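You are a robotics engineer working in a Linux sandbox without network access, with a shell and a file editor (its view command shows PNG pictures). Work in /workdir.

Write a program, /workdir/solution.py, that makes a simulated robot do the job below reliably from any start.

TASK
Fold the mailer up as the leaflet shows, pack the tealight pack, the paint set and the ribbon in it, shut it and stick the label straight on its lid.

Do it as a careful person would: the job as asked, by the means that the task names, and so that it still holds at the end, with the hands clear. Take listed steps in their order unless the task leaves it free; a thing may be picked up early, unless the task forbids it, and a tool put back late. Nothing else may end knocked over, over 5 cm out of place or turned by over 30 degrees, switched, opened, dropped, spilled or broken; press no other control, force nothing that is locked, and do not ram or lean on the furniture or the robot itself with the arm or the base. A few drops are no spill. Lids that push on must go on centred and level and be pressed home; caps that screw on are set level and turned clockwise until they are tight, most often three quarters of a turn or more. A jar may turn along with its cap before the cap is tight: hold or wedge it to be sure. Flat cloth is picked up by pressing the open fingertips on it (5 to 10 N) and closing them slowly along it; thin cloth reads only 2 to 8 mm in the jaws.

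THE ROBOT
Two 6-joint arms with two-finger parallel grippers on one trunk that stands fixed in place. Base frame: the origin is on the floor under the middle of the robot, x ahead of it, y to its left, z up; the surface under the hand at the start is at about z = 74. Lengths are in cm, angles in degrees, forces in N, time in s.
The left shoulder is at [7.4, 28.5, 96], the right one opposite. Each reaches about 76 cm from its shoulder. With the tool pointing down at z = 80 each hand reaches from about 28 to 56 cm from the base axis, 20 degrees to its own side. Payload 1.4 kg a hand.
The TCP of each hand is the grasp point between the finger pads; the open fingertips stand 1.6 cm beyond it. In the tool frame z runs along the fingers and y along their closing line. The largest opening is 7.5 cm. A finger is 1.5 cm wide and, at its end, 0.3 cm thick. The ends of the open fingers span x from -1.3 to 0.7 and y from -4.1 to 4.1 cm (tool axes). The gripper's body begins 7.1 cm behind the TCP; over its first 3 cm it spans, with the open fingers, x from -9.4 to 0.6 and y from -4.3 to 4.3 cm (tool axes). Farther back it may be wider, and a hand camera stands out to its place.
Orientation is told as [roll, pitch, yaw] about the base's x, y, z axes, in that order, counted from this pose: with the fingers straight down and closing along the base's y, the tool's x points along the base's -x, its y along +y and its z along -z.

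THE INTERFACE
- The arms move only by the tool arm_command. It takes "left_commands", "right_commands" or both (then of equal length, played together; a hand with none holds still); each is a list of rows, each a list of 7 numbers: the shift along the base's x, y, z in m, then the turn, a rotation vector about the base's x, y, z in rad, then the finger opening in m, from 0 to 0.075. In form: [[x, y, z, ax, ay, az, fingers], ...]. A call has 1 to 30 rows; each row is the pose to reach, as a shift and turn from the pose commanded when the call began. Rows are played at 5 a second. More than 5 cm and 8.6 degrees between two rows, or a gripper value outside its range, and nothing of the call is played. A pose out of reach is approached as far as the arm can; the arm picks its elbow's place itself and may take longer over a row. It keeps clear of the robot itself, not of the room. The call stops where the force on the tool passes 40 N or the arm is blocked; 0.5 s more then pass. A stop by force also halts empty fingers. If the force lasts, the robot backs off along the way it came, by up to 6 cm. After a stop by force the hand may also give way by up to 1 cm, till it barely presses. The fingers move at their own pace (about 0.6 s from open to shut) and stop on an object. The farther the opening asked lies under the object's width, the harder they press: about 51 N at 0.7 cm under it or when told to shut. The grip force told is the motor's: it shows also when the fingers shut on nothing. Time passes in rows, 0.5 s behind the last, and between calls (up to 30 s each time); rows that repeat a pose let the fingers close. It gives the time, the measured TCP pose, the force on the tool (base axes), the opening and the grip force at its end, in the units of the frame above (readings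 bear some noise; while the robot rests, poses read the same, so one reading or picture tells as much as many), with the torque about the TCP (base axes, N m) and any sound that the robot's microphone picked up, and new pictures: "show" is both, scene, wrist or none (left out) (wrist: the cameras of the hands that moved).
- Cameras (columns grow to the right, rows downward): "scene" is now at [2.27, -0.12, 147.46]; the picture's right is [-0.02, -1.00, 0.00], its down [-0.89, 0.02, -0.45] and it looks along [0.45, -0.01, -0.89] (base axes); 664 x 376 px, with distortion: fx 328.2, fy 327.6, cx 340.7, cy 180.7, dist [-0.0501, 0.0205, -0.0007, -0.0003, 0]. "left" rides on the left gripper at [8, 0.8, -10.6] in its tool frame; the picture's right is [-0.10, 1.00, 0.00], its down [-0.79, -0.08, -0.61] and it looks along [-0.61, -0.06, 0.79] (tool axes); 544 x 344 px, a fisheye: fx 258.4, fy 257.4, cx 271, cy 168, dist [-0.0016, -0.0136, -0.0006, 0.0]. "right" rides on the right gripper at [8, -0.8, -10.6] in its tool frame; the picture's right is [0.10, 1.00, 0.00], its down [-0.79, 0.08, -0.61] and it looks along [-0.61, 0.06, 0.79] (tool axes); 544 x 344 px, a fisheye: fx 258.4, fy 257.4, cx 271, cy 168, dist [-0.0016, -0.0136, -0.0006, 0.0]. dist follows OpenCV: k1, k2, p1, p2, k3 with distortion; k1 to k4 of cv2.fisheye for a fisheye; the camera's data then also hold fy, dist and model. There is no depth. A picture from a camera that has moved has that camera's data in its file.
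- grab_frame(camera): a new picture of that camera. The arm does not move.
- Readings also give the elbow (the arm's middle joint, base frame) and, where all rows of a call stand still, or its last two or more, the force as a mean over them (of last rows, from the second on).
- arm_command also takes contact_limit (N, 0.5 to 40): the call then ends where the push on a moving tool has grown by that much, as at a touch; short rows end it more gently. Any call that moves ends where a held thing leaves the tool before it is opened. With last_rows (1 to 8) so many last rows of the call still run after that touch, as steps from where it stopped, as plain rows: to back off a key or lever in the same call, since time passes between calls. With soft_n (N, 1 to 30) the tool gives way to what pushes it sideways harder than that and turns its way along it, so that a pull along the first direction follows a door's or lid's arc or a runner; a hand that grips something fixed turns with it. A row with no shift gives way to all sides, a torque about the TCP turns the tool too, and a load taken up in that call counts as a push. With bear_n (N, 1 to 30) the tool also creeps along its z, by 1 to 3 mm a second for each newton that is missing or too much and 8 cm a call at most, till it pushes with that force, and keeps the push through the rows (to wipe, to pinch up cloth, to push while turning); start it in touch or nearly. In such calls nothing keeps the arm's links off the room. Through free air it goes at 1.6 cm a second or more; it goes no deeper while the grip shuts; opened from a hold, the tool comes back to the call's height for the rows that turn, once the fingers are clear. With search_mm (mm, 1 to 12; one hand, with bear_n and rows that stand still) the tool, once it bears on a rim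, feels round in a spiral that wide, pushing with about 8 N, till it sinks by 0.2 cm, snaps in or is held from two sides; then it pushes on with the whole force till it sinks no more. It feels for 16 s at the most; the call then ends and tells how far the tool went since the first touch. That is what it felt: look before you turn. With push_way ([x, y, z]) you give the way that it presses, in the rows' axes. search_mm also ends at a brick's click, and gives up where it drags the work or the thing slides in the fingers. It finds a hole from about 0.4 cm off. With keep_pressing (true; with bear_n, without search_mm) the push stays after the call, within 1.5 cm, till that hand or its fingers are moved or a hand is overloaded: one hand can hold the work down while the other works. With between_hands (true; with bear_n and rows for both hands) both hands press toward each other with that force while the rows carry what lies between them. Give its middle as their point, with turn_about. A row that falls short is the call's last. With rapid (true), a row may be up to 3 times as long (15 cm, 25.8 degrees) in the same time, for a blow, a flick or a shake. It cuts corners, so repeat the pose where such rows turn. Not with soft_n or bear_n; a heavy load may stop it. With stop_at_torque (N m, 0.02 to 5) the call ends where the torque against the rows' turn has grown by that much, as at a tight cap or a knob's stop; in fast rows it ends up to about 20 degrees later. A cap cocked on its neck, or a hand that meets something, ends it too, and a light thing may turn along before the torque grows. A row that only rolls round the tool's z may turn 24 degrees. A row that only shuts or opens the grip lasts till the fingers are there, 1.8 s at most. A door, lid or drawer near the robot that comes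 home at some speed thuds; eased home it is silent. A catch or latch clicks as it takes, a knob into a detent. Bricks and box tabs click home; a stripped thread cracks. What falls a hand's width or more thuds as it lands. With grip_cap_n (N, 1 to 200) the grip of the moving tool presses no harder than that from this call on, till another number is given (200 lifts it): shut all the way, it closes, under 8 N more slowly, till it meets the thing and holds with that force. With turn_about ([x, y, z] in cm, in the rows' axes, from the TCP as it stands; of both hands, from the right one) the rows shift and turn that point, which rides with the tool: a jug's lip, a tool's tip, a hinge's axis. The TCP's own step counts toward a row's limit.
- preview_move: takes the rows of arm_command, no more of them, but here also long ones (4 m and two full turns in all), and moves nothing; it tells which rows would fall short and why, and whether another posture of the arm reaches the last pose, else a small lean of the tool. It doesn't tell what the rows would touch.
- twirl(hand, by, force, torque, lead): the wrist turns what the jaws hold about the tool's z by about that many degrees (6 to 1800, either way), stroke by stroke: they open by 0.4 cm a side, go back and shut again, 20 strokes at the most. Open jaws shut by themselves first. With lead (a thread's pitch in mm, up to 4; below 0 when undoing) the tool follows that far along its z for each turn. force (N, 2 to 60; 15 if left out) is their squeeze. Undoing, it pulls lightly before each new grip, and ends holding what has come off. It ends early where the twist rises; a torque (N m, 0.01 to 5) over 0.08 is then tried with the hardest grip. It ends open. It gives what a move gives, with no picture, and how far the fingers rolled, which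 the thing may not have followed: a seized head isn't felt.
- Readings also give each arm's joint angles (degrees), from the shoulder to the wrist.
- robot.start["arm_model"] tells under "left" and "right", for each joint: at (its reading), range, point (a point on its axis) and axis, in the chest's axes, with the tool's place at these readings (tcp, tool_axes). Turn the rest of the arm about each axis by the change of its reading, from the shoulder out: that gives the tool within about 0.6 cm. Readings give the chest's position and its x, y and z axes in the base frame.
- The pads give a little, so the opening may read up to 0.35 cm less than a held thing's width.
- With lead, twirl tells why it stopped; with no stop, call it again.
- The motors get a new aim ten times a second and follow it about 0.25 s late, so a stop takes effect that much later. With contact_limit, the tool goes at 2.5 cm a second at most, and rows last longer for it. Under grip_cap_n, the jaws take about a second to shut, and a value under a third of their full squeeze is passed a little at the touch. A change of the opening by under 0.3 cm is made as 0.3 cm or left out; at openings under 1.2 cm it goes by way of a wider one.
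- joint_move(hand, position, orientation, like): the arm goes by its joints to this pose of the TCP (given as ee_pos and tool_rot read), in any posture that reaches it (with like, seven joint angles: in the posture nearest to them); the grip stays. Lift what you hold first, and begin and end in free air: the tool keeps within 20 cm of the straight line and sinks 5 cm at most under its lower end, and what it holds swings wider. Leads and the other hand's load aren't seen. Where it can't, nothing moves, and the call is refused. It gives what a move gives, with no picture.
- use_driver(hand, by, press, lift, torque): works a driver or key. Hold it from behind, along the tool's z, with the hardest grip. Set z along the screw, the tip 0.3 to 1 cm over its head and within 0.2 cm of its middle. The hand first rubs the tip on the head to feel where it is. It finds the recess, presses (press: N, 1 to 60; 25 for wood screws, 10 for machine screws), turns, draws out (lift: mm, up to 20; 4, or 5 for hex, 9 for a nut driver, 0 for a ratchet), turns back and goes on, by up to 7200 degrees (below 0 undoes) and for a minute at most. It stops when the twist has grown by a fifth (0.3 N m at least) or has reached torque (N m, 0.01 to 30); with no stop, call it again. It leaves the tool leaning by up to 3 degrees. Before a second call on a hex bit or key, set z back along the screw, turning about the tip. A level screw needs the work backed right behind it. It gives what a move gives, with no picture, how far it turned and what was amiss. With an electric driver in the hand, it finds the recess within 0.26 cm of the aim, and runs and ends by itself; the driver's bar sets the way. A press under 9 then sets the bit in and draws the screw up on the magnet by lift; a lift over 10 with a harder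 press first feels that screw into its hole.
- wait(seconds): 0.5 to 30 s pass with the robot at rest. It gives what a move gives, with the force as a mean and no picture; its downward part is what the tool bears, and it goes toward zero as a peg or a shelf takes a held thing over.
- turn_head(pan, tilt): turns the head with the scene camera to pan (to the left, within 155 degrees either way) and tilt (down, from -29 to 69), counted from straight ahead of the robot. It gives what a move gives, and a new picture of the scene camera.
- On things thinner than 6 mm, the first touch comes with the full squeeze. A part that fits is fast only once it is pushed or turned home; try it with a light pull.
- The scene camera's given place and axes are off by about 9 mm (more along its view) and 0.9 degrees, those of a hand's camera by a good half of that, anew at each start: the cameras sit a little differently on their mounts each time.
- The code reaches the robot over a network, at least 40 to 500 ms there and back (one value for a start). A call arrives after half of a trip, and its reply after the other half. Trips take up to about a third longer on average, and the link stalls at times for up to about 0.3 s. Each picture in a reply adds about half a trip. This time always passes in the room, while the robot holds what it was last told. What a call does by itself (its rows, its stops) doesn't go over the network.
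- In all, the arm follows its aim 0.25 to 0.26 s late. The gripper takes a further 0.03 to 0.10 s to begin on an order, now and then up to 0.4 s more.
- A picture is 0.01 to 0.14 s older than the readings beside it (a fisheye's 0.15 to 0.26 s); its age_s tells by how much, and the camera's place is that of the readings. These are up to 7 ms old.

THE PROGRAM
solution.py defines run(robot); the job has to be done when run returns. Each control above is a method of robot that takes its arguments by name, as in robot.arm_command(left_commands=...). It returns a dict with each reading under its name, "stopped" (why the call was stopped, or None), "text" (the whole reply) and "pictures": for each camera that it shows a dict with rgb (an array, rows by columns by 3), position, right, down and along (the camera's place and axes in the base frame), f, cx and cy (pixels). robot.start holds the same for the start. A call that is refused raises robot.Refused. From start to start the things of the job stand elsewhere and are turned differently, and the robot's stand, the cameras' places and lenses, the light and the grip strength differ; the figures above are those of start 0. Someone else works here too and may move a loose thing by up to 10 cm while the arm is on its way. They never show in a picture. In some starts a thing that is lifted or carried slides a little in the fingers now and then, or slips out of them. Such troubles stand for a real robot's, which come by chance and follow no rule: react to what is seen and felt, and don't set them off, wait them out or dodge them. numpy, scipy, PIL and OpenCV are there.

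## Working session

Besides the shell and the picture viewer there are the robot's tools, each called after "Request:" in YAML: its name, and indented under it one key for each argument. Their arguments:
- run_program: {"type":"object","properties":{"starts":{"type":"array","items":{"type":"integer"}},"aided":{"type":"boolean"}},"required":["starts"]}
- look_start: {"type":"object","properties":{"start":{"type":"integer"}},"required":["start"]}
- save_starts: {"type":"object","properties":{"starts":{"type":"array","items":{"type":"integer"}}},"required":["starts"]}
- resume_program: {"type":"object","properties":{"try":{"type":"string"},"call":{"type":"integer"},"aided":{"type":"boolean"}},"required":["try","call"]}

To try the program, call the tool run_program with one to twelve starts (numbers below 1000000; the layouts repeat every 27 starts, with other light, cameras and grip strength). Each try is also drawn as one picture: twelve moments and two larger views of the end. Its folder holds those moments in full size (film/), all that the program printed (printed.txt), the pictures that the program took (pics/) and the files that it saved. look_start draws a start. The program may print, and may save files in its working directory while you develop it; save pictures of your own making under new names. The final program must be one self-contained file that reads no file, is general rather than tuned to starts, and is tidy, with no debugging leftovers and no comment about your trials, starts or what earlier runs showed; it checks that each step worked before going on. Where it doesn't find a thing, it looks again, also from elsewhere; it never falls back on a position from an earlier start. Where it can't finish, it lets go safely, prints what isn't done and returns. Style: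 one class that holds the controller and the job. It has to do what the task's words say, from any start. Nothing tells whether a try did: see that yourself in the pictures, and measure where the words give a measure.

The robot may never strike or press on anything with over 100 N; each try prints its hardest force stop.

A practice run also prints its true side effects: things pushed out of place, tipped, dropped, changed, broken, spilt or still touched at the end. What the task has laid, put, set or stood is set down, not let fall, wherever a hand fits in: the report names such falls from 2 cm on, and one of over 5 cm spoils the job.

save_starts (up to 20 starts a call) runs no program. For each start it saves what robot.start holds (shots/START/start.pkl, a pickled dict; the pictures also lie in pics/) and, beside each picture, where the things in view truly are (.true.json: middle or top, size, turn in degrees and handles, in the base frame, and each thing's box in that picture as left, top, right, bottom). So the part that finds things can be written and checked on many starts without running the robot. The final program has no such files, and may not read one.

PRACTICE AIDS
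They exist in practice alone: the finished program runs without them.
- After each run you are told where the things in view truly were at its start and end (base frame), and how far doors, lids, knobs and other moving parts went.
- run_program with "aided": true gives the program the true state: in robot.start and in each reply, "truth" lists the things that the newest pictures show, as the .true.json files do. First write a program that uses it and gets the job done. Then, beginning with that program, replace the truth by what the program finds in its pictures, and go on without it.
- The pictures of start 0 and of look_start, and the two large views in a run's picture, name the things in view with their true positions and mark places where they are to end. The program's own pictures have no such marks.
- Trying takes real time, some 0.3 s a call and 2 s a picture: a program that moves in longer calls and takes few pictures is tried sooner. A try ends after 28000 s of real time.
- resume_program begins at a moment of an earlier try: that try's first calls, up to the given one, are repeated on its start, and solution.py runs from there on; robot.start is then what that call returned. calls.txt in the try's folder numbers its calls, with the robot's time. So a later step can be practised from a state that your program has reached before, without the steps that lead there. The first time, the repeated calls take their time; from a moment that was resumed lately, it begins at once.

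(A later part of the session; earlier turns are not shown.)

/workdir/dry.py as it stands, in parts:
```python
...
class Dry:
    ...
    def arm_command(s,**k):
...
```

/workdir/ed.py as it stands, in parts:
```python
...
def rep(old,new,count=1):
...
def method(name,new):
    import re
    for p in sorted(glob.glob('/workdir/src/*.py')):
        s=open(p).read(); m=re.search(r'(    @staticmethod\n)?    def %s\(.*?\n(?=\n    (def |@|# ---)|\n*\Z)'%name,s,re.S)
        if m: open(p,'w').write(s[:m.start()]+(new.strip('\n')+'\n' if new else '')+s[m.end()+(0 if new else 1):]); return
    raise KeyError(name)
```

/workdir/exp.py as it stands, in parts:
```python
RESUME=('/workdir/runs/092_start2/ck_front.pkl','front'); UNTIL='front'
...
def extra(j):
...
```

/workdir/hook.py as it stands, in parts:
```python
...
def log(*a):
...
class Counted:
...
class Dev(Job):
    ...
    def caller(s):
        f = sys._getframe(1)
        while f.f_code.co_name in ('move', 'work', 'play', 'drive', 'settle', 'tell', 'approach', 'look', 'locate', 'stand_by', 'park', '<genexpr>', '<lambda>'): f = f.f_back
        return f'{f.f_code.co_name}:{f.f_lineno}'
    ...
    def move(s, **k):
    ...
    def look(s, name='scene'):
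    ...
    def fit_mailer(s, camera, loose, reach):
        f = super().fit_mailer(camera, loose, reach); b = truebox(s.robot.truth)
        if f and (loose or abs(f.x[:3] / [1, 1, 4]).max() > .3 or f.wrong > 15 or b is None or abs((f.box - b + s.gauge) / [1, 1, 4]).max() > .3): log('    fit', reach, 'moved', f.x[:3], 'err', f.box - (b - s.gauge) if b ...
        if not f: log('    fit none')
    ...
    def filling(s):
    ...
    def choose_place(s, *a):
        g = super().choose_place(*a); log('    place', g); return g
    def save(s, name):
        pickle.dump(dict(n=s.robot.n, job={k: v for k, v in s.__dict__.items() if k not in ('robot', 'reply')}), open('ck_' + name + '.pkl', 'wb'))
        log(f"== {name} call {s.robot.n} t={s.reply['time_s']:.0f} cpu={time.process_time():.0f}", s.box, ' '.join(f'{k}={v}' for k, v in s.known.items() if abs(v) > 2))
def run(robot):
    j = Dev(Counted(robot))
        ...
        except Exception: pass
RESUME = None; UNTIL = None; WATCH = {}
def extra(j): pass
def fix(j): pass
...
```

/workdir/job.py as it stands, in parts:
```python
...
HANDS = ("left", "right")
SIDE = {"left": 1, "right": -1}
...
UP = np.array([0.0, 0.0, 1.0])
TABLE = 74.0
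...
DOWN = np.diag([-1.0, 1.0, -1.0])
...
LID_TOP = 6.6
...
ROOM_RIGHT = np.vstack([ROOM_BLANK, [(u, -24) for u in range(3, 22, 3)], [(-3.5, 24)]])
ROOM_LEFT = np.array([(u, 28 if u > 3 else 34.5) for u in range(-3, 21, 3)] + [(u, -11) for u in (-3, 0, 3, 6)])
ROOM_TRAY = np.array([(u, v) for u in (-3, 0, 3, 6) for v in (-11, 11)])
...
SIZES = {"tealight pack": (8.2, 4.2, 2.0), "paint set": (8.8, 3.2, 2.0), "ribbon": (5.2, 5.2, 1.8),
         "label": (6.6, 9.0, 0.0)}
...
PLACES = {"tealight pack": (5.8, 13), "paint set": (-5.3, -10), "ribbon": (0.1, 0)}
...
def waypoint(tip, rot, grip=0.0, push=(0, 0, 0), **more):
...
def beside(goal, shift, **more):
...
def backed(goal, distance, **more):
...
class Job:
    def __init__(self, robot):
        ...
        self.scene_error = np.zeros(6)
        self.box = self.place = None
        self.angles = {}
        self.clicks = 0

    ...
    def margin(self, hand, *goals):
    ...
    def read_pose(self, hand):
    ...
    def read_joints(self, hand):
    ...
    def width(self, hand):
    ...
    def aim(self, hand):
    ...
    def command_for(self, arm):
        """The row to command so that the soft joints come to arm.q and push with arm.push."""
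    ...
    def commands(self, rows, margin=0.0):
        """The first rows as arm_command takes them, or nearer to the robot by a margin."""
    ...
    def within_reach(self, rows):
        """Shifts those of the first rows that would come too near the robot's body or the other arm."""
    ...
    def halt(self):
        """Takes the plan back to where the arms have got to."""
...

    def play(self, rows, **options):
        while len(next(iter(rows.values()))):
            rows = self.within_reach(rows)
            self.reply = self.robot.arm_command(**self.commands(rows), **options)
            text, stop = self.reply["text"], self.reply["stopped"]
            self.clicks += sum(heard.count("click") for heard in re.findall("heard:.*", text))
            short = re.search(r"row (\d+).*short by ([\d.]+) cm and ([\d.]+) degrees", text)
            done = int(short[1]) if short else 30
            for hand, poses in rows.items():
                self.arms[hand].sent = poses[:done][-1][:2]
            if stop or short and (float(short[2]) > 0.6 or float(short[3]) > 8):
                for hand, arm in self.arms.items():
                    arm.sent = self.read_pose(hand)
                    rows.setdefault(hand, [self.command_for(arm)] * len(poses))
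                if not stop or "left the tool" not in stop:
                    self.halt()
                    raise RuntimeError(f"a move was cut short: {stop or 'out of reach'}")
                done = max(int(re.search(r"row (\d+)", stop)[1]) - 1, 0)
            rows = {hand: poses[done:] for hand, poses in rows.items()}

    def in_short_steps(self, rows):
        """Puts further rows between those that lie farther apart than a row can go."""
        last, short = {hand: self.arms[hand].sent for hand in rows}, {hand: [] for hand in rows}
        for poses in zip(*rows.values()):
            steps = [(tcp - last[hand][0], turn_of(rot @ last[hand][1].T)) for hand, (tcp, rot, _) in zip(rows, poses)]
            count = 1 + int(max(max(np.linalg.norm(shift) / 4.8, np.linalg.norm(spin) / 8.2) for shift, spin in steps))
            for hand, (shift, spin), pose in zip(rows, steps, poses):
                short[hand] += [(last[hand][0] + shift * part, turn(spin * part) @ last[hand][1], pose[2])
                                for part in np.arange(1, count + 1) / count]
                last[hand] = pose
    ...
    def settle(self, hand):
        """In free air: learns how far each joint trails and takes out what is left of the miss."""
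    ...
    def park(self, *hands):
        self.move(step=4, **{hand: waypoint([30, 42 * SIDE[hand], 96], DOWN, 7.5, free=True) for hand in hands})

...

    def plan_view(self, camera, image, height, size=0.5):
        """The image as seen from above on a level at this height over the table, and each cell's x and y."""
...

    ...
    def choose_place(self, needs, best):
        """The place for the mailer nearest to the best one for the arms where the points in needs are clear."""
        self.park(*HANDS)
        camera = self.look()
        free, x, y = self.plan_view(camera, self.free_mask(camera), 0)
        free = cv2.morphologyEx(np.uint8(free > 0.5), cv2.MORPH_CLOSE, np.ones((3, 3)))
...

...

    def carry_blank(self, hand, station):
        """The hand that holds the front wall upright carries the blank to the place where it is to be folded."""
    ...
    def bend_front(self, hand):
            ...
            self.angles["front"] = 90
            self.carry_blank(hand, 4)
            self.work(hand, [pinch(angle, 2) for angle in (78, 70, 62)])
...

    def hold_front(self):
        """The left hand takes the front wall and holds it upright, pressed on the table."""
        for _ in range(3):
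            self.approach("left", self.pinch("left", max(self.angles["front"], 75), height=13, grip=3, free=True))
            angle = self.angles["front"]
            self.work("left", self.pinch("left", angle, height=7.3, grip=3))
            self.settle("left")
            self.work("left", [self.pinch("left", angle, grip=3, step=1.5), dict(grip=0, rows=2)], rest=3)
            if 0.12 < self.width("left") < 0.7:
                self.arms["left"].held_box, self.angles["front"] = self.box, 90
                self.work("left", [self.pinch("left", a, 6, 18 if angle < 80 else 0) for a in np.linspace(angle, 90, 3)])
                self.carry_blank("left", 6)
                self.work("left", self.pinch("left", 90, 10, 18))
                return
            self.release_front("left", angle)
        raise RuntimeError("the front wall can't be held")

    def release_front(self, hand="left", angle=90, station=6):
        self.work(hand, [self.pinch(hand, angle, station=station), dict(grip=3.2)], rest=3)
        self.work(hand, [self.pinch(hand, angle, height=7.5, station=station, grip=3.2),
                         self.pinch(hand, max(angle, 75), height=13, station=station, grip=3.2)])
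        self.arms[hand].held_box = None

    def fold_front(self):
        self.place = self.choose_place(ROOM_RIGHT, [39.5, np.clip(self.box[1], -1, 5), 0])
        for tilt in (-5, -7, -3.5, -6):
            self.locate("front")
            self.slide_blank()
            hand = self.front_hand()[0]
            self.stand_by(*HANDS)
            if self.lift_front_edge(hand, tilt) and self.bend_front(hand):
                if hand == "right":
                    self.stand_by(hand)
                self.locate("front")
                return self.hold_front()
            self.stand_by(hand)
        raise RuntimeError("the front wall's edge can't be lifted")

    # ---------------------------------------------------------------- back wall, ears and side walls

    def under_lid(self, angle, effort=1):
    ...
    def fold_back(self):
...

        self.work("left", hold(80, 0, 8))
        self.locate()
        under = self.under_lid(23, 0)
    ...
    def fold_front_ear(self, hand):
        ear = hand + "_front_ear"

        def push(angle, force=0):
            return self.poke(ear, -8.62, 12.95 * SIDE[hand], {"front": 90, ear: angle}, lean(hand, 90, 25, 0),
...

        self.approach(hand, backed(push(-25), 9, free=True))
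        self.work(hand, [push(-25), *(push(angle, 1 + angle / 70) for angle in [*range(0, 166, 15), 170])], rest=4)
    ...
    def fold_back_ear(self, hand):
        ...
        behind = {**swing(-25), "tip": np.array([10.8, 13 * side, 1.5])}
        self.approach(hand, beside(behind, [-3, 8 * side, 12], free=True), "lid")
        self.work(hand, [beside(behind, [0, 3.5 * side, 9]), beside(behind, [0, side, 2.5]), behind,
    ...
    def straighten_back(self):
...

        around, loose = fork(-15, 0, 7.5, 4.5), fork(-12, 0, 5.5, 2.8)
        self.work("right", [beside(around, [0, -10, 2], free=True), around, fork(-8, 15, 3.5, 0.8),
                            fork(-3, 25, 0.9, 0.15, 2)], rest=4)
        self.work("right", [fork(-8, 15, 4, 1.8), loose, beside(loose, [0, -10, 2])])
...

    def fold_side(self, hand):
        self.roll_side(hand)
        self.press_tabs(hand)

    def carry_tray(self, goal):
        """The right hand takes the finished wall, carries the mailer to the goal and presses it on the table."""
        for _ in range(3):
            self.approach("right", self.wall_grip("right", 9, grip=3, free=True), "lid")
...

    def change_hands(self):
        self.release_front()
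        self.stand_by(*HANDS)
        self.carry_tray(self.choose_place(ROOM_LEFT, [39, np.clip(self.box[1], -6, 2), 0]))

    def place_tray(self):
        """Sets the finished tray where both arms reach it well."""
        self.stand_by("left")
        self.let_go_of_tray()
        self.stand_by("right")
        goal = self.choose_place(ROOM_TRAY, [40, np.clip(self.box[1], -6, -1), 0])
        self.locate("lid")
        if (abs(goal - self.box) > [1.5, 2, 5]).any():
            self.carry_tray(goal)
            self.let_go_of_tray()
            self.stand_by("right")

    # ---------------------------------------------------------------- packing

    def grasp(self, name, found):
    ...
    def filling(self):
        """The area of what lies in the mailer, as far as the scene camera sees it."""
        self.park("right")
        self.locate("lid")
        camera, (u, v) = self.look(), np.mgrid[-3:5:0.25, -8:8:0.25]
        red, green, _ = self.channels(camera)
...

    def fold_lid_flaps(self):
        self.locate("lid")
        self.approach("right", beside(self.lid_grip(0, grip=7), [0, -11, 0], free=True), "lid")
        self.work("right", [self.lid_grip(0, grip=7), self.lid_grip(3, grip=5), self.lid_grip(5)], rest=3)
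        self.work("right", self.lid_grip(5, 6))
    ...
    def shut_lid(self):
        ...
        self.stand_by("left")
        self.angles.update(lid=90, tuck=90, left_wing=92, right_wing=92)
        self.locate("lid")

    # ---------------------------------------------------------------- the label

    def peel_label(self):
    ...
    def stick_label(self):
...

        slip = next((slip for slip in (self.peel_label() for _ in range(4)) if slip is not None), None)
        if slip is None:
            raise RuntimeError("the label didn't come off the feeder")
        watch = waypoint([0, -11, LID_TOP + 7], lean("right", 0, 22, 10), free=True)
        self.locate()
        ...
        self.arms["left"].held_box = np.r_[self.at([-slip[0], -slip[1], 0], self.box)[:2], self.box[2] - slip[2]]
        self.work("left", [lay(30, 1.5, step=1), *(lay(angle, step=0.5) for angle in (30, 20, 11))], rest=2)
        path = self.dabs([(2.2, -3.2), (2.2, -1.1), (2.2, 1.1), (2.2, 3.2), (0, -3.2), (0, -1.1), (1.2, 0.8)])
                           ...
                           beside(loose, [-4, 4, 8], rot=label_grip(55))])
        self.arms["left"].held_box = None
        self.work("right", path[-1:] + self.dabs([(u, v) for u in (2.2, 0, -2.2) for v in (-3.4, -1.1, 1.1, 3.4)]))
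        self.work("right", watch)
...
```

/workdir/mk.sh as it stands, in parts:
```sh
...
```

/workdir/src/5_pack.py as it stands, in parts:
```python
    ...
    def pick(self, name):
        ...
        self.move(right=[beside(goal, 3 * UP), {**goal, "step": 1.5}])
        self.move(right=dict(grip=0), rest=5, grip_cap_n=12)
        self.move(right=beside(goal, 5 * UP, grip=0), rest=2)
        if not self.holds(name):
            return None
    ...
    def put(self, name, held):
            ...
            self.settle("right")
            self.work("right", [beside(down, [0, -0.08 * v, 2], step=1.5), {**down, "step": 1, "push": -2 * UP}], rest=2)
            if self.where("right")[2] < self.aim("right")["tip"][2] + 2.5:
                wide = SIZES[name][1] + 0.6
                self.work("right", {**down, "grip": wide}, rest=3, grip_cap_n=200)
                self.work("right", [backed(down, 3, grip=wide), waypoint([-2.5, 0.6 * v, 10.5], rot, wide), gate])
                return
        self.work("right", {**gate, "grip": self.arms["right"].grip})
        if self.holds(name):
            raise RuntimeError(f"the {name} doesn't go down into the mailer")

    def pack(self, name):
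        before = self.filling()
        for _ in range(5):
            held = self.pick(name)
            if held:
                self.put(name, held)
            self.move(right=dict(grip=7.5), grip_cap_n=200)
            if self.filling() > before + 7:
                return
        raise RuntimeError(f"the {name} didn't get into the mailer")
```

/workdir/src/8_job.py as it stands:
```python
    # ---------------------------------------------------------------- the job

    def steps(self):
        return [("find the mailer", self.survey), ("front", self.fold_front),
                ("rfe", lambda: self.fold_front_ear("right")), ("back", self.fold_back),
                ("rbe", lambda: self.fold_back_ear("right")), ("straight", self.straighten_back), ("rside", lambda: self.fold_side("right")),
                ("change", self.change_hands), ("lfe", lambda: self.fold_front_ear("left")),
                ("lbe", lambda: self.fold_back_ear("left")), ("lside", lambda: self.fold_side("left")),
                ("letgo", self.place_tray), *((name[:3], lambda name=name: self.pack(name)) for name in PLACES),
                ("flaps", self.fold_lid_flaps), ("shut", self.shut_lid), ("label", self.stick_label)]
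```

View /workdir/view/a.png

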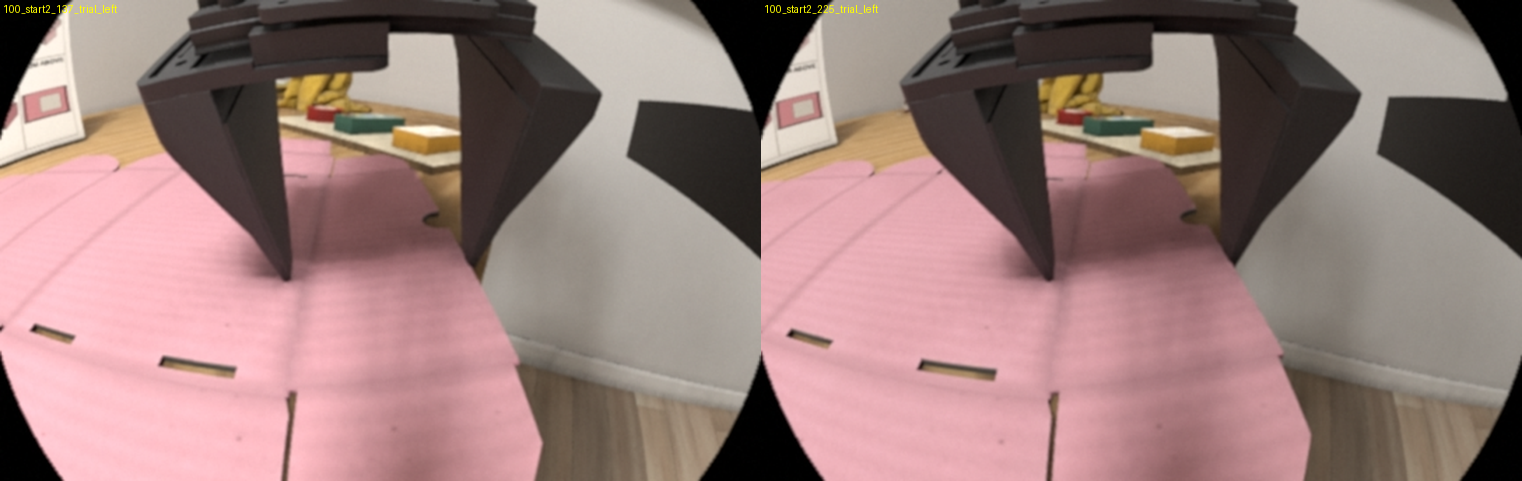

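```bash
cd /workdir; grep -h 'stopped' runs/098_start2/log.txt | head -1| cut -c60-500; python3 - <<'E'
import pickle,numpy as np
from dry2 import *
import job
E
sed -n 1,40p dry2.py; grep -h "passed its limit" runs/*/log.txt | sed 's/.*\] \([a-z_]*\):.*limit at \([0-9]*\).*/\1 \2/' | sort | uniq -c
```

```text
]g7.1/0 stopped in row 3 (right hand): the force on the tool passed its limit at 40 N (the reading
from job import *
import pickle,sys
class Rob:
    start=pickle.load(open('shots/5/start.pkl','rb'))
class Dry(Job):
    def __init__(s,box):
        super().__init__(Rob); s.box=s.place=np.array(box,float); s.M={}; s.w=.3; s.low={}
    def play(s,rows,**k): pass
    def locate(s,*a): return 0
    def settle(s,h): pass
    def width(s,h): return getattr(s,'w',7.5)
    def where(s,h): return s.aim(h)['tip']
    def choose_place(s,*a): s.park(*HANDS); return s.box
    def leg(s,arm,goal,step):
        tip,rot=s.true_pose(arm,arm.q); m=s.ik(arm,goal.get('tip',tip),goal.get('rot',rot))[1]
        f=sys._getframe(1)
        while f.f_code.co_name in('add_rows','move','work','drive','approach'): f=f.f_back
        k=f.f_code.co_name+':'+arm.hand[0]; s.M[k]=min(s.M.get(k,(99,0)),(m,f.f_lineno))
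        first,last=arm.q,s.ik(arm,goal.get('tip',tip),goal.get('rot',rot))[0]
        return 1,lambda p:last
    def frame_for_label(s,h): return s.box
    def peel_label(s): return True
    def find_thing(s,*a): return Job.find_thing(s,*a) if a[0] else SimpleNamespace(centre=s.at([0,0,6],s.box),yaw=0)
    def look(s,*a): pass
    def holds(s,n): return True
    clicks=property(lambda s:2,lambda s,v:None)
    def follow_slide(s,*a): pass
def phase(j,n):
    j.park(*HANDS)
    if n==0:
        h="right" if j.box[1]>3 else "left"; j.stand_by(*HANDS); j.lift_front_edge(h,-5); j.bend_front(h); j.hold_front(); j.fold_front_ear('right'); j.fold_back(); j.fold_back_ear('right'); j.fold_side('right')
    if n==1: j.w=.8; j.carry_tray(j.box); j.fold_front_ear('left'); j.fold_back_ear('left'); j.fold_side('left'); j.let_go_of_tray()
    if n==2:
        for name in PLACES:
            for back in (26,34): j.put(name,SimpleNamespace(centre=rpy(0,-back,0).T@[.4,0,.5],rot=rpy(0,-back,0).T,back=back))
        j.angles['front']=90; j.fold_lid_flaps(); j.shut_lid(); j.stick_label()
if __name__=='__main__':
  for n in range(3):
    print('phase',n)
    for x in (36,38,40,42,44):
      1 FAILED ['run:1425', 'fold_back:927', 'work:359', 'move:264', 'play:1396', 'play:302'] RuntimeError('a move was cut short: stopped in row 7 (left hand): the force on the tool passed its limit at 44 N (the readings are from after the stop); the commanded pose is now the measured one')
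      1 FAILED ['run:1446', '<lambda>:1370', 'fold_back_ear:972', 'work:359', 'move:1418', 'move:264', 'play:1412', 'play:302'] RuntimeError('a move was cut short: stopped in row 5 (left hand): the force on the tool passed its limit at 40 N (the readings are from after the stop); the commanded pose is now the measured one')
      1 FAILED ['run:1538', 'fold_front:963', 'bend_front:919', 'work:382', 'move:1506', 'move:265', 'play:1500', 'play:325'] RuntimeError('a move was cut short: stopped in row 19 (right hand): the force on the tool passed its limit at 40 N (the readings are from after the stop); the commanded pose is now the measured one')
      1 FAILED ['run:1547', '<lambda>:1463', 'fold_side:1122', 'press_tabs:1116', 'work:385', 'move:1515', 'move:265', 'play:1509', 'play:328'] RuntimeError('a move was cut short: stopped in row 5 (right hand): the force on the tool passed its limit at 44 N (the readings are from after the stop); the commanded pose is now the measured one')
      1 FAILED ['run:1547', '<lambda>:1463', 'fold_side:1122', 'press_tabs:1117', 'work:385', 'move:1515', 'move:265', 'play:1509', 'play:328'] RuntimeError('a move was cut short: stopped in row 2 (right hand): the force on the tool passed its limit at 46 N (the readings are from after the stop); the commanded pose is now the measured one')
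      1 FAILED ['run:1547', '<lambda>:1463', 'fold_side:1122', 'press_tabs:1117', 'work:385', 'move:1515', 'move:265', 'play:1509', 'play:328'] RuntimeError('a move was cut short: stopped in row 3 (right hand): the force on the tool passed its limit at 43 N (the readings are from after the stop); the commanded pose is now the measured one')
      1 FAILED ['run:1557', 'extra:1590', 'trial:1578', 'work:387', 'move:1523', 'move:265', 'play:1517', 'play:330'] RuntimeError('a move was cut short: stopped in row 3 (right hand): the force on the tool passed its limit at 40 N (the readings are from after the stop); the commanded pose is now the measured one')
      1 bend_front 40
      1 fold_back 44
      1 fold_back_ear 40
      1 press_tabs 43
      1 press_tabs 44
      1 press_tabs 46
      1 trial 40
```

```bash
cd /workdir; python3 - <<'E'
from ed import *
method('play','''
    def play(self, rows, **options):
        """Sends rows to the robot; goes on after a slight shortfall, and once after a stop that leaves no force."""
        stops = 0
        while len(next(iter(rows.values()))):
            rows = self.within_reach(rows)
            self.reply = self.robot.arm_command(**self.commands(rows), **options)
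            text, stop = self.reply["text"], self.reply["stopped"]
            self.clicks += sum(heard.count("click") for heard in re.findall("heard:.*", text))
            short = re.search(r"row (\\d+).*short by ([\\d.]+) cm and ([\\d.]+) degrees", text)
            done = int(short[1]) if short else 30
            for hand, poses in rows.items():
                self.arms[hand].sent = poses[:done][-1][:2]
            if stop or short and (float(short[2]) > 0.6 or float(short[3]) > 8):
                stops += "left the tool" not in (stop or "")
                for hand, arm in self.arms.items():
                    arm.sent = self.read_pose(hand)
                    rows.setdefault(hand, [self.command_for(arm)] * len(poses))
                row = re.search(r"row (\\d+)", stop or "")
                if not row or stops > 1 or stops and max(map(self.strain, HANDS)) > 8:
                    self.halt()
                    raise RuntimeError(f"a move was cut short: {stop or 'out of reach'}")
                done = max(int(row[1]) - 1, 0)
            rows = {hand: poses[done:] for hand, poses in rows.items()}

    def strain(self, hand):
        """How much harder the hand pushes than it is meant to."""
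        return np.linalg.norm(self.reply[hand + "_wrist_force"]) - np.linalg.norm(self.arms[hand].push[:3])
''')
method('lift_front_edge','''
    def lift_front_edge(self, hand, tilt, squeeze):
        """Nips the flat front wall between its edge and the base and tilts it up; tells whether it came."""
        top = next((angle for angle in (51, 47, 43)
                    if self.margin(hand, self.placed(self.straddle(hand, angle), self.box)) > 0.5), 39)
        flat = self.straddle(hand, tilt, span=7.2, grip=7.4)
        self.approach(hand, beside(flat, 7 * UP, free=True), "front")
        self.work(hand, beside(flat, 1.5 * UP))
        self.settle(hand)
        self.work(hand, [{**flat, "step": 0.7}, self.straddle(hand, tilt, 20, span=7.2, grip=7.4)])
        self.work(hand, [dict(grip=6.9), dict(rows=2), self.straddle(hand, tilt + 1.5, 24, grip=6.9, rows=2)],
                  grip_cap_n=squeeze)
        self.work(hand, dict(grip=0), rest=5)
        self.work(hand, [self.straddle(hand, angle, 24, min(28, 10 + 2 * angle), rows=3)
                         for angle in np.linspace(3, top, 8)], rest=10)
        lifted = self.width(hand) > 5
        self.work(hand, self.straddle(hand, top, 10, grip=7.5), rest=4, grip_cap_n=200)
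        self.work(hand, [self.straddle(hand, top, grip=7.5), beside(self.straddle(hand, 30, grip=7.5), 5 * UP)])
        self.angles["front"] = 25 if lifted else 8
        self.locate("front")
        return self.angles["front"] > 15
''')
method('carry_blank','''
    def carry(self, hand, hold):
        """The hand that has the mailer in this hold carries it to its place, and again if it has slid or slipped."""
        arm, goal = self.arms[hand], self.place
        for _ in range(3):
            if (abs(self.place - self.box) < [0.8, 1.2, 3]).all() or self.width(hand) < 0.12:
                break
            lifted = beside(hold, 0.5 * UP, step=1.2)
            self.work(hand, lifted)
            self.box, arm.held_box = self.place, goal
            self.work(hand, lifted, rest=2)
            self.settle(hand)
            self.work(hand, {**hold, "push": -6 * UP}, rest=2)
            self.locate()
            goal = goal + np.clip(self.place - self.box, [-2, -2, -6], [2, 2, 6])
        if self.width(hand) < 0.12:
            raise RuntimeError("the mailer slipped out of the fingers")
''')
rep('self.carry_blank(hand, 4)','self.carry(hand, pinch(90))')
method('hold_front','''
    def hold_front(self):
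        """The left hand takes the front wall, unless it has it, and holds it upright on the table at its place."""
        for _ in range(3):
            if self.arms["left"].held_box is not None:
                break
            self.approach("left", self.pinch("left", max(self.angles["front"], 75), height=13, grip=3, free=True))
            angle = self.angles["front"]
            self.work("left", self.pinch("left", angle, height=7.3, grip=3))
            self.settle("left")
            self.work("left", [self.pinch("left", angle, grip=3, step=1.5), dict(grip=0, rows=2)], rest=3)
            if 0.12 < self.width("left") < 0.7:
                self.arms["left"].held_box, self.angles["front"] = self.box, 90
                self.work("left", [self.pinch("left", each, 6, 18 * (angle < 80)) for each in np.linspace(angle, 90, 3)])
            else:
                self.release_front("left", angle)
        if self.arms["left"].held_box is None:
            raise RuntimeError("the front wall can't be held")
        self.locate()
        self.carry("left", self.pinch("left", 90))
        self.work("left", self.pinch("left", 90, 10, 18))
''')
method('fold_front','''
    def fold_front(self):
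        """Bends the front wall so far that it can be held by its faces."""
        self.place = self.choose_place(ROOM_RIGHT, [39.5, np.clip(self.box[1], -1, 5), 0])
        for tilt, squeeze in ((-5, 13), (-6, 16), (-4, 11)):
            self.locate("front")
            self.slide_blank()
            hand = self.front_hand()[0]
            self.stand_by(*HANDS)
            bent = (self.angles["front"] > 15 or self.lift_front_edge(hand, tilt, squeeze)) and self.bend_front(hand)
            if hand == "right" or not bent:
                self.stand_by(hand)
            if bent:
                self.locate("front")
                return
        raise RuntimeError("the front wall's edge can't be lifted")
''')
rep('''        ear = hand + "_front_ear"

''','''        ear = hand + "_front_ear"

''')
rep('''        self.approach(hand, backed(push(-25), 9, free=True))''','''        self.steady_for(hand)
        self.approach(hand, backed(push(-25), 9, free=True))''')
rep('''        self.work("left", hold(80, 0, 8))
''','''        self.hold_front()
        self.work("left", hold(80, 0, 8))
''')
rep('''        self.approach(hand, beside(behind, [-3, 8 * side, 12], free=True), "lid")''','''        self.steady_for(hand)
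        self.approach(hand, beside(behind, [-3, 8 * side, 12], free=True), "lid")''')
rep('''        around, loose = fork(-15, 0, 7.5, 4.5), fork(-12, 0, 5.5, 2.8)
''','''        around, loose = fork(-15, 0, 7.5, 4.5), fork(-12, 0, 5.5, 2.8)
        self.hold_front()
''')
method('fold_side','''
    def fold_side(self, hand):
        self.steady_for(hand)
        self.roll_side(hand)
        self.press_tabs(hand)
        self.locate("lid")
''')
method('carry_tray','''
    def hold_tray(self):
        """The right hand takes the finished side wall, unless it has it, and holds the mailer down at its place."""
        for _ in range(3):
            if self.arms["right"].held_box is not None:
                break
            self.approach("right", self.wall_grip("right", 9, grip=3, free=True), "lid")
            self.work("right", self.wall_grip("right", grip=3, step=1.5))
            self.work("right", self.wall_grip("right"), rest=3)
            if 0.5 < self.width("right") < 1.3:
                self.arms["right"].held_box = self.box
            else:
                self.let_go_of_tray()
        if self.arms["right"].held_box is None:
            raise RuntimeError("the side wall can't be held")
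        self.locate()
        self.carry("right", self.wall_grip("right"))
        self.work("right", self.wall_grip("right", press=10))

    def steady_for(self, hand):
        """The other hand holds the mailer down while this one folds."""
        return self.hold_front() if hand == "right" else self.hold_tray()
''')
method('change_hands','''
    def change_hands(self):
        if self.arms["left"].held_box is not None:
            self.release_front()
        self.stand_by(*HANDS)
        self.place = self.choose_place(ROOM_LEFT, [39, np.clip(self.box[1], -6, 2), 0])
        self.hold_tray()
''')
method('place_tray','''
    def place_tray(self):
        """Sees to it that the finished mailer stands free where both arms reach it well."""
        self.stand_by("left")
        if self.arms["right"].held_box is not None:
            self.let_go_of_tray()
        self.stand_by("right")
        self.place = self.choose_place(ROOM_TRAY, [40, np.clip(self.box[1], -6, -1), 0])
        self.locate("lid")
        if (abs(self.place - self.box) > [1.5, 2, 5]).any():
            self.hold_tray()
            self.let_go_of_tray()
            self.stand_by("right")
''')
rep('''    def pack(self, name):
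        before = self.filling()
        for _ in range(5):
            held = self.pick(name)
            if held:
                self.put(name, held)
            self.move(right=dict(grip=7.5), grip_cap_n=200)
            if self.filling() > before + 7:
                return
''','''    def put_back(self):
        """Sets what the right hand carries down where it was taken from."""
        goal, self.taken_from = self.taken_from, None
        if goal and self.width("right") > 2:
            self.move(right=[beside(self.aim("right"), 4 * UP, grip=0), beside(goal, 8 * UP, grip=0, free=True),
                             {**goal, "grip": 0, "step": 1.5}, {**goal, "rows": 4}, beside(goal, 6 * UP)])

    def pack(self, name):
        self.place_tray()
        before = self.filled.setdefault(name, self.filling())
        for _ in range(3):
            held = self.filling() < before + 7 and self.pick(name)
            if held:
                self.put(name, held)
            self.put_back()
            self.move(right=dict(grip=7.5), grip_cap_n=200)
            if self.filling() > before + 7:
                return
''')
rep('''        self.move(right=dict(grip=0), rest=5, grip_cap_n=12)
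''','''        self.move(right=dict(grip=0), rest=5, grip_cap_n=12)
        self.taken_from = goal
''')
rep('''                wide = SIZES[name][1] + 0.6
''','''                wide, self.taken_from = SIZES[name][1] + 0.6, None
''')
rep('''        self.work("right", {**gate, "grip": self.arms["right"].grip})
        if self.holds(name):
            raise RuntimeError(f"the {name} doesn't go down into the mailer")
''','''        self.work("right", [beside(self.aim("right"), 0), ][:0] + [gate])
'''.replace('[beside(self.aim("right"), 0), ][:0] + [gate]','gate'))
rep('''            self.work("right", [beside(down, [0, -0.08 * v, 2], step=1.5), {**down, "step": 1, "push": -2 * UP}], rest=2)
''','''            self.work("right", [beside(down, [0, -0.08 * v, 2], step=1.5), {**down, "step": 1, "push": -2 * UP}],
                      rest=2)
''')
rep('''                self.work("right", [backed(down, 3, grip=wide), waypoint([-2.5, 0.6 * v, 10.5], rot, wide), gate])
                return
''','''                self.work("right", [backed(down, 3, grip=wide), waypoint([-2.5, 0.6 * v, 10.5], rot, wide)])
                break
            self.work("right", above)
''')
rep('''        self.box = self.place = None
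        self.angles = {}
''','''        self.box = self.place = self.taken_from = self.slip = None
        self.angles, self.filled = {}, {}
''')
rep('''    def fold_lid_flaps(self):
        self.locate("lid")
''','''    def fold_lid_flaps(self):
        """One hand steadies the mailer while the other bends the lid's wings and its tuck flap."""
        self.place_tray()
''')
rep('''    def plan_view(self''','''    def relocate(self, creases):
        """Finds the mailer again when it isn't known how far these creases are bent."""
        camera = self.look()
        for name in [*creases, *creases[:-1]]:
            known, fits = self.angles, []
            for angle in (known.get(name, 0), -10, 15, 40, 65, 90):
                self.angles = {**known, name: angle}
                fits.append(self.fit_mailer(camera, [name], 4))
            best = max(filter(None, fits), key=lambda fit: fit.matched - 2 * fit.wrong, default=None)
            self.box, self.angles = (best.box, best.angles) if best else (self.box, known)

    def plan_view(self''')
open('src/8_job.py','w').write('''    # ---------------------------------------------------------------- the job

    def steps(self):
        """What is to be done, the method that does it, and the creases that it leaves in doubt if it fails."""
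        def ear(hand, wall):
            fold = self.fold_front_ear if wall == "front" else self.fold_back_ear
            return f"fold the {hand} {wall} ear in", partial(fold, hand), [f"{hand}_{wall}_ear", "lid"]

        def side(hand):
            return (f"roll the {hand} side wall over", partial(self.fold_side, hand),
                    [f"{hand}_outer", f"{hand}_inner", f"{hand}_top"])

        return [("find the flat mailer", self.survey, []),
                ("raise the front wall", self.fold_front, ["front"]),
                ear("right", "front"),
                ("raise the back wall", self.fold_back, ["back", "lid"]),
                ear("right", "back"),
                ("set the back wall upright", self.straighten_back, ["lid"]),
                side("right"),
                ("change hands", self.change_hands, ["lid"]),
                ear("left", "front"), ear("left", "back"), side("left"),
                *((f"pack the {name}", partial(self.pack, name), ["lid"]) for name in PLACES),
                ("bend the lid's flaps", self.fold_lid_flaps, ["lid", "tuck", "left_wing", "right_wing"]),
                ("shut the lid", self.shut_lid, ["lid", "tuck"]),
                ("stick the label on", self.stick_label, [])]

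    def let_go(self):
        """Stops pushing, sets down what is carried, opens both hands and takes them clear of the work."""
        self.halt()
        with suppress(RuntimeError, self.robot.Refused):
            self.put_back()
        for hand, arm in self.arms.items():
            if hand == "left" and self.slip is not None:
                continue
            with suppress(RuntimeError, self.robot.Refused):
                self.move(**{hand: dict(grip=min(self.width(hand) + 2.4, 7.5), rows=2)}, rest=2, grip_cap_n=200)
                arm.held_box, here = None, self.aim(hand)
                ways = [backed(here, 9), beside(backed(here, 5), 5 * UP), beside(here, 7 * UP)]
                if here["tip"][2] < TABLE + 21:
                    self.move(step=1.5, **{hand: max(ways, key=lambda goal: min(self.margin(hand, goal), 1))})
        for hand, arm in self.arms.items():
            with suppress(RuntimeError, self.robot.Refused):
                self.park(hand)
            with suppress(self.robot.Refused):
                self.reply = self.robot.joint_move(hand=hand, position=[30, 42 * SIDE[hand], 97.5],
                                                   orientation=[0, 0, 0], like=self.reply[hand + "_joint angles"])
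                arm.sent, arm.q = (np.array([30, 42 * SIDE[hand], 97.5]), DOWN), self.read_joints(hand)

    def attempt(self, what, step, creases):
        """Does a step, beginning it anew if something goes wrong; tells whether it got done."""
        for _ in range(3):
            try:
                step()
                return True
            except (RuntimeError, self.robot.Refused) as trouble:
                print(f"Trying to {what}: {trouble}.")
                self.let_go()
                self.relocate(creases)
        return False

    def run(self):
        steps = self.steps()
        while steps and self.attempt(*steps[0]):
            steps.pop(0)
        if steps:
            print("Not done: " + "; ".join(what for what, _, _ in steps) + ".")
        else:
            print("The mailer is folded, packed, shut and labelled.")


def run(robot):
    Job(robot).run()
''')
rep('''import re
from types''','''import re
from contextlib import suppress
from functools import partial
from types''')
rep('''        self.move(step=4, **{hand: waypoint([30, 42 * SIDE[hand], 96], DOWN, 7.5, free=True) for hand in hands})''',
'''        """Takes hands well aside and opens them, unless one has the label."""
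        self.move(step=4, **{hand: waypoint([30, 42 * SIDE[hand], 96], DOWN, 7.5 * (self.slip is None), free=True)
                             for hand in hands})''')
rep('''        slip = next((slip for slip in (self.peel_label() for _ in range(4)) if slip is not None), None)
        if slip is None:
            raise RuntimeError("the label didn't come off the feeder")
''','''        slip = self.slip = self.peel_label() if self.slip is None else self.label_slip()
        if slip is None:
            raise RuntimeError("the label isn't in the fingers")
''')
rep('''        self.arms["left"].held_box = None
        self.work("right", path[-1:]''','''        self.arms["left"].held_box = self.slip = None
        self.work("right", path[-1:]''')
rep('''        self.stand_by(*HANDS)
        self.locate("lid")
        found = self.find_thing(self.look(), "label", LID_TOP)''','''        self.park(*HANDS)
        self.locate("lid")
        found = self.find_thing(self.look(), "label", LID_TOP)''')
rep('''        self.angles.update(lid=90, tuck=90, left_wing=92, right_wing=92)
        self.locate("lid")
''','''        self.angles.update(lid=90, tuck=90, left_wing=92, right_wing=92)
        self.locate("lid")
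        if self.angles["lid"] < 82:
            raise RuntimeError("the lid doesn't stay shut")
''')
s=open('hook.py').read()
i=s.index('def run(robot):'); k=s.index('RESUME = None')
s=s[:i]+'''NAMES = 'find front rfe back rbe straight rside change lfe lbe lside tea pai rib flaps shut label'.split()
def run(robot):
    j = Dev(Counted(robot))
    def logged(step):
        def go():
            try: step()
            except Exception:
                log('TROUBLE', [f'{f.name}:{f.lineno}' for f in traceback.extract_tb(sys.exc_info()[2])[1:]], repr(sys.exc_info()[1]))
                try: j.look()
                except Exception: pass
                if not RETRY: raise KeyboardInterrupt
                raise
        return go
    try:
        if RESUME:
            st = pickle.load(open(RESUME[0], 'rb')); j.__dict__.update(st['job']); j.robot.n = st['n']; fix(j)
        for name, (what, step, creases) in list(zip(NAMES, j.steps()))[NAMES.index(RESUME[1]) if RESUME else 0:]:
            j.save(name)
            if name == UNTIL: break
            if not j.attempt(what, logged(step), creases): log('FAILED', name); return
        else: j.save('end')
        extra(j)
    except (Exception, KeyboardInterrupt):
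        log('FAILED', [f'{f.name}:{f.lineno}' for f in traceback.extract_tb(sys.exc_info()[2])], repr(sys.exc_info()[1]))
RETRY = True
'''+s[k:]
s=s.replace("    def save(s, name):","    def relocate(s, c):\n        super().relocate(c); log('    relocated', s.box, {k: round(s.angles.get(k, 0)) for k in c})\n    def save(s, name):")
s=s.replace("        if f and (loose or","        if reach == 4: return f\n        if f and (loose or")
s=s.replace("'approach', 'look',","'approach', 'look', 'carry',")
open('hook.py','w').write(s)
E
sed -i "s/'FAILED\\\\|stopped\\\\|Stopped'/'FAILED\\\\|TROUBLE\\\\|stopped'/" sm.sh; cat sm.sh; echo > exp.py; ./mk.sh; python3 -c "import solution"; grep -n "def put" -A26 src/5_pack.py | sed -n '8,28p'
```

```text
#!/bin/sh
# sm.sh RUN... : state at the last step and the failure
for r in "$@"; do for d in runs/$r*; do echo "## $d"; grep '^==' $d/log.txt | tail -1 | cut -c1-210; grep -h 'FAILED\|TROUBLE\|stopped' $d/log.txt | sed "s/'\(work\|move\|play\|run\|add_rows\|leg\|<lambda>\|<genexpr>\):[0-9]*',\? \?//g" | cut -c1-260; done; done
70-        for u in (0.8, -0.2, 1.6):
71-            if not self.holds(name):
72-                break
73-            down = waypoint([u - corners[:, 0].mean(), v - corners[:, 1].mean(), CARD - corners[:, 2].min()], rot)
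74-            above = beside(down, [0, -0.3 * v, 7.5])
75-            self.work("right", [beside(above, [-1, 0, 1]), above], rest=2)
76-            self.settle("right")
77-            self.work("right", [beside(down, [0, -0.08 * v, 2], step=1.5), {**down, "step": 1, "push": -2 * UP}],
78-                      rest=2)
79-            if self.where("right")[2] < self.aim("right")["tip"][2] + 2.5:
80-                wide, self.taken_from = SIZES[name][1] + 0.6, None
81-                self.work("right", {**down, "grip": wide}, rest=3, grip_cap_n=200)
82-                self.work("right", [backed(down, 3, grip=wide), waypoint([-2.5, 0.6 * v, 10.5], rot, wide)])
83-                break
84-            self.work("right", above)
85-        self.work("right", gate)
86-
87:    def put_back(self):
88-        """Sets what the right hand carries down where it was taken from."""
89-        goal, self.taken_from = self.taken_from, None
90-        if goal and self.width("right") > 2:
```

```bash
cd /workdir; python3 - <<'E'
from ed import *
rep('''        self.arms["left"].held_box = self.slip = None
''','''        self.arms["left"].held_box = None
''')
rep('''        self.work("left", [lay(30, 1.5, step=1),''','''        self.slip = None
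        self.work("left", [lay(30, 1.5, step=1),''')
rep('''        camera = self.look()
        free, x, y = self.plan_view(camera, self.free_mask(camera), 0)
''','''        self.locate()
        camera = self.look()
        rims = self.project(camera, self.at(self.rims(self.angles, 100 * UP), self.box))
        free, x, y = self.plan_view(camera, self.free_mask(camera) + self.silhouette(rims, camera.rgb.shape), 0)
''')
rep('''        self.stand_by("left")
        if self.arms["right"].held_box is not None:
            self.let_go_of_tray()
        self.stand_by("right")
        self.place = self.choose_place(ROOM_TRAY, [40, np.clip(self.box[1], -6, -1), 0])
        self.locate("lid")
        if (abs(self.place - self.box) > [1.5, 2, 5]).any():
            self.hold_tray()
            self.let_go_of_tray()
            self.stand_by("right")
''','''        if self.arms["right"].held_box is not None:
            self.stand_by("left")
            self.let_go_of_tray()
        self.place = self.choose_place(ROOM_TRAY, [40, np.clip(self.box[1], -6, -1), 0])
        if (abs(self.place - self.box) > [1.5, 2, 5]).any():
            self.hold_tray()
            self.let_go_of_tray()
            self.park("right")
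''')
rep('''        self.place_tray()
        before = self.filled.setdefault(name, self.filling())
        for _ in range(3):
            held = self.filling() < before + 7 and self.pick(name)
            if held:
                self.put(name, held)
            self.put_back()
            self.move(right=dict(grip=7.5), grip_cap_n=200)
            if self.filling() > before + 7:
                return
        raise RuntimeError(f"the {name} didn't get into the mailer")
''','''        tries = 0
        while (filling := self.filling()) < self.filled.setdefault(name, filling) + 7:
            tries += 1
            if tries > 3:
                raise RuntimeError(f"the {name} didn't get into the mailer")
            held = self.pick(name)
            if held:
                self.put(name, held)
            self.put_back()
            self.move(right=dict(grip=7.5), grip_cap_n=200)
''')
rep('''        self.park("right")
        self.locate("lid")
        camera, (u, v)''','''        self.place_tray()
        self.locate("lid")
        camera, (u, v)''')
rep('''        self.place_tray()
        self.approach("right", beside(self.lid_grip''','''        self.place_tray()
        self.stand_by(*HANDS)
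        self.approach("right", beside(self.lid_grip''')
E
./mk.sh; python3 -c "import solution,sys; print(sys.version)"
```

```text
3.13.15 (main, Aug  5 2026, 12:25:43) [GCC 15.3.0]
```

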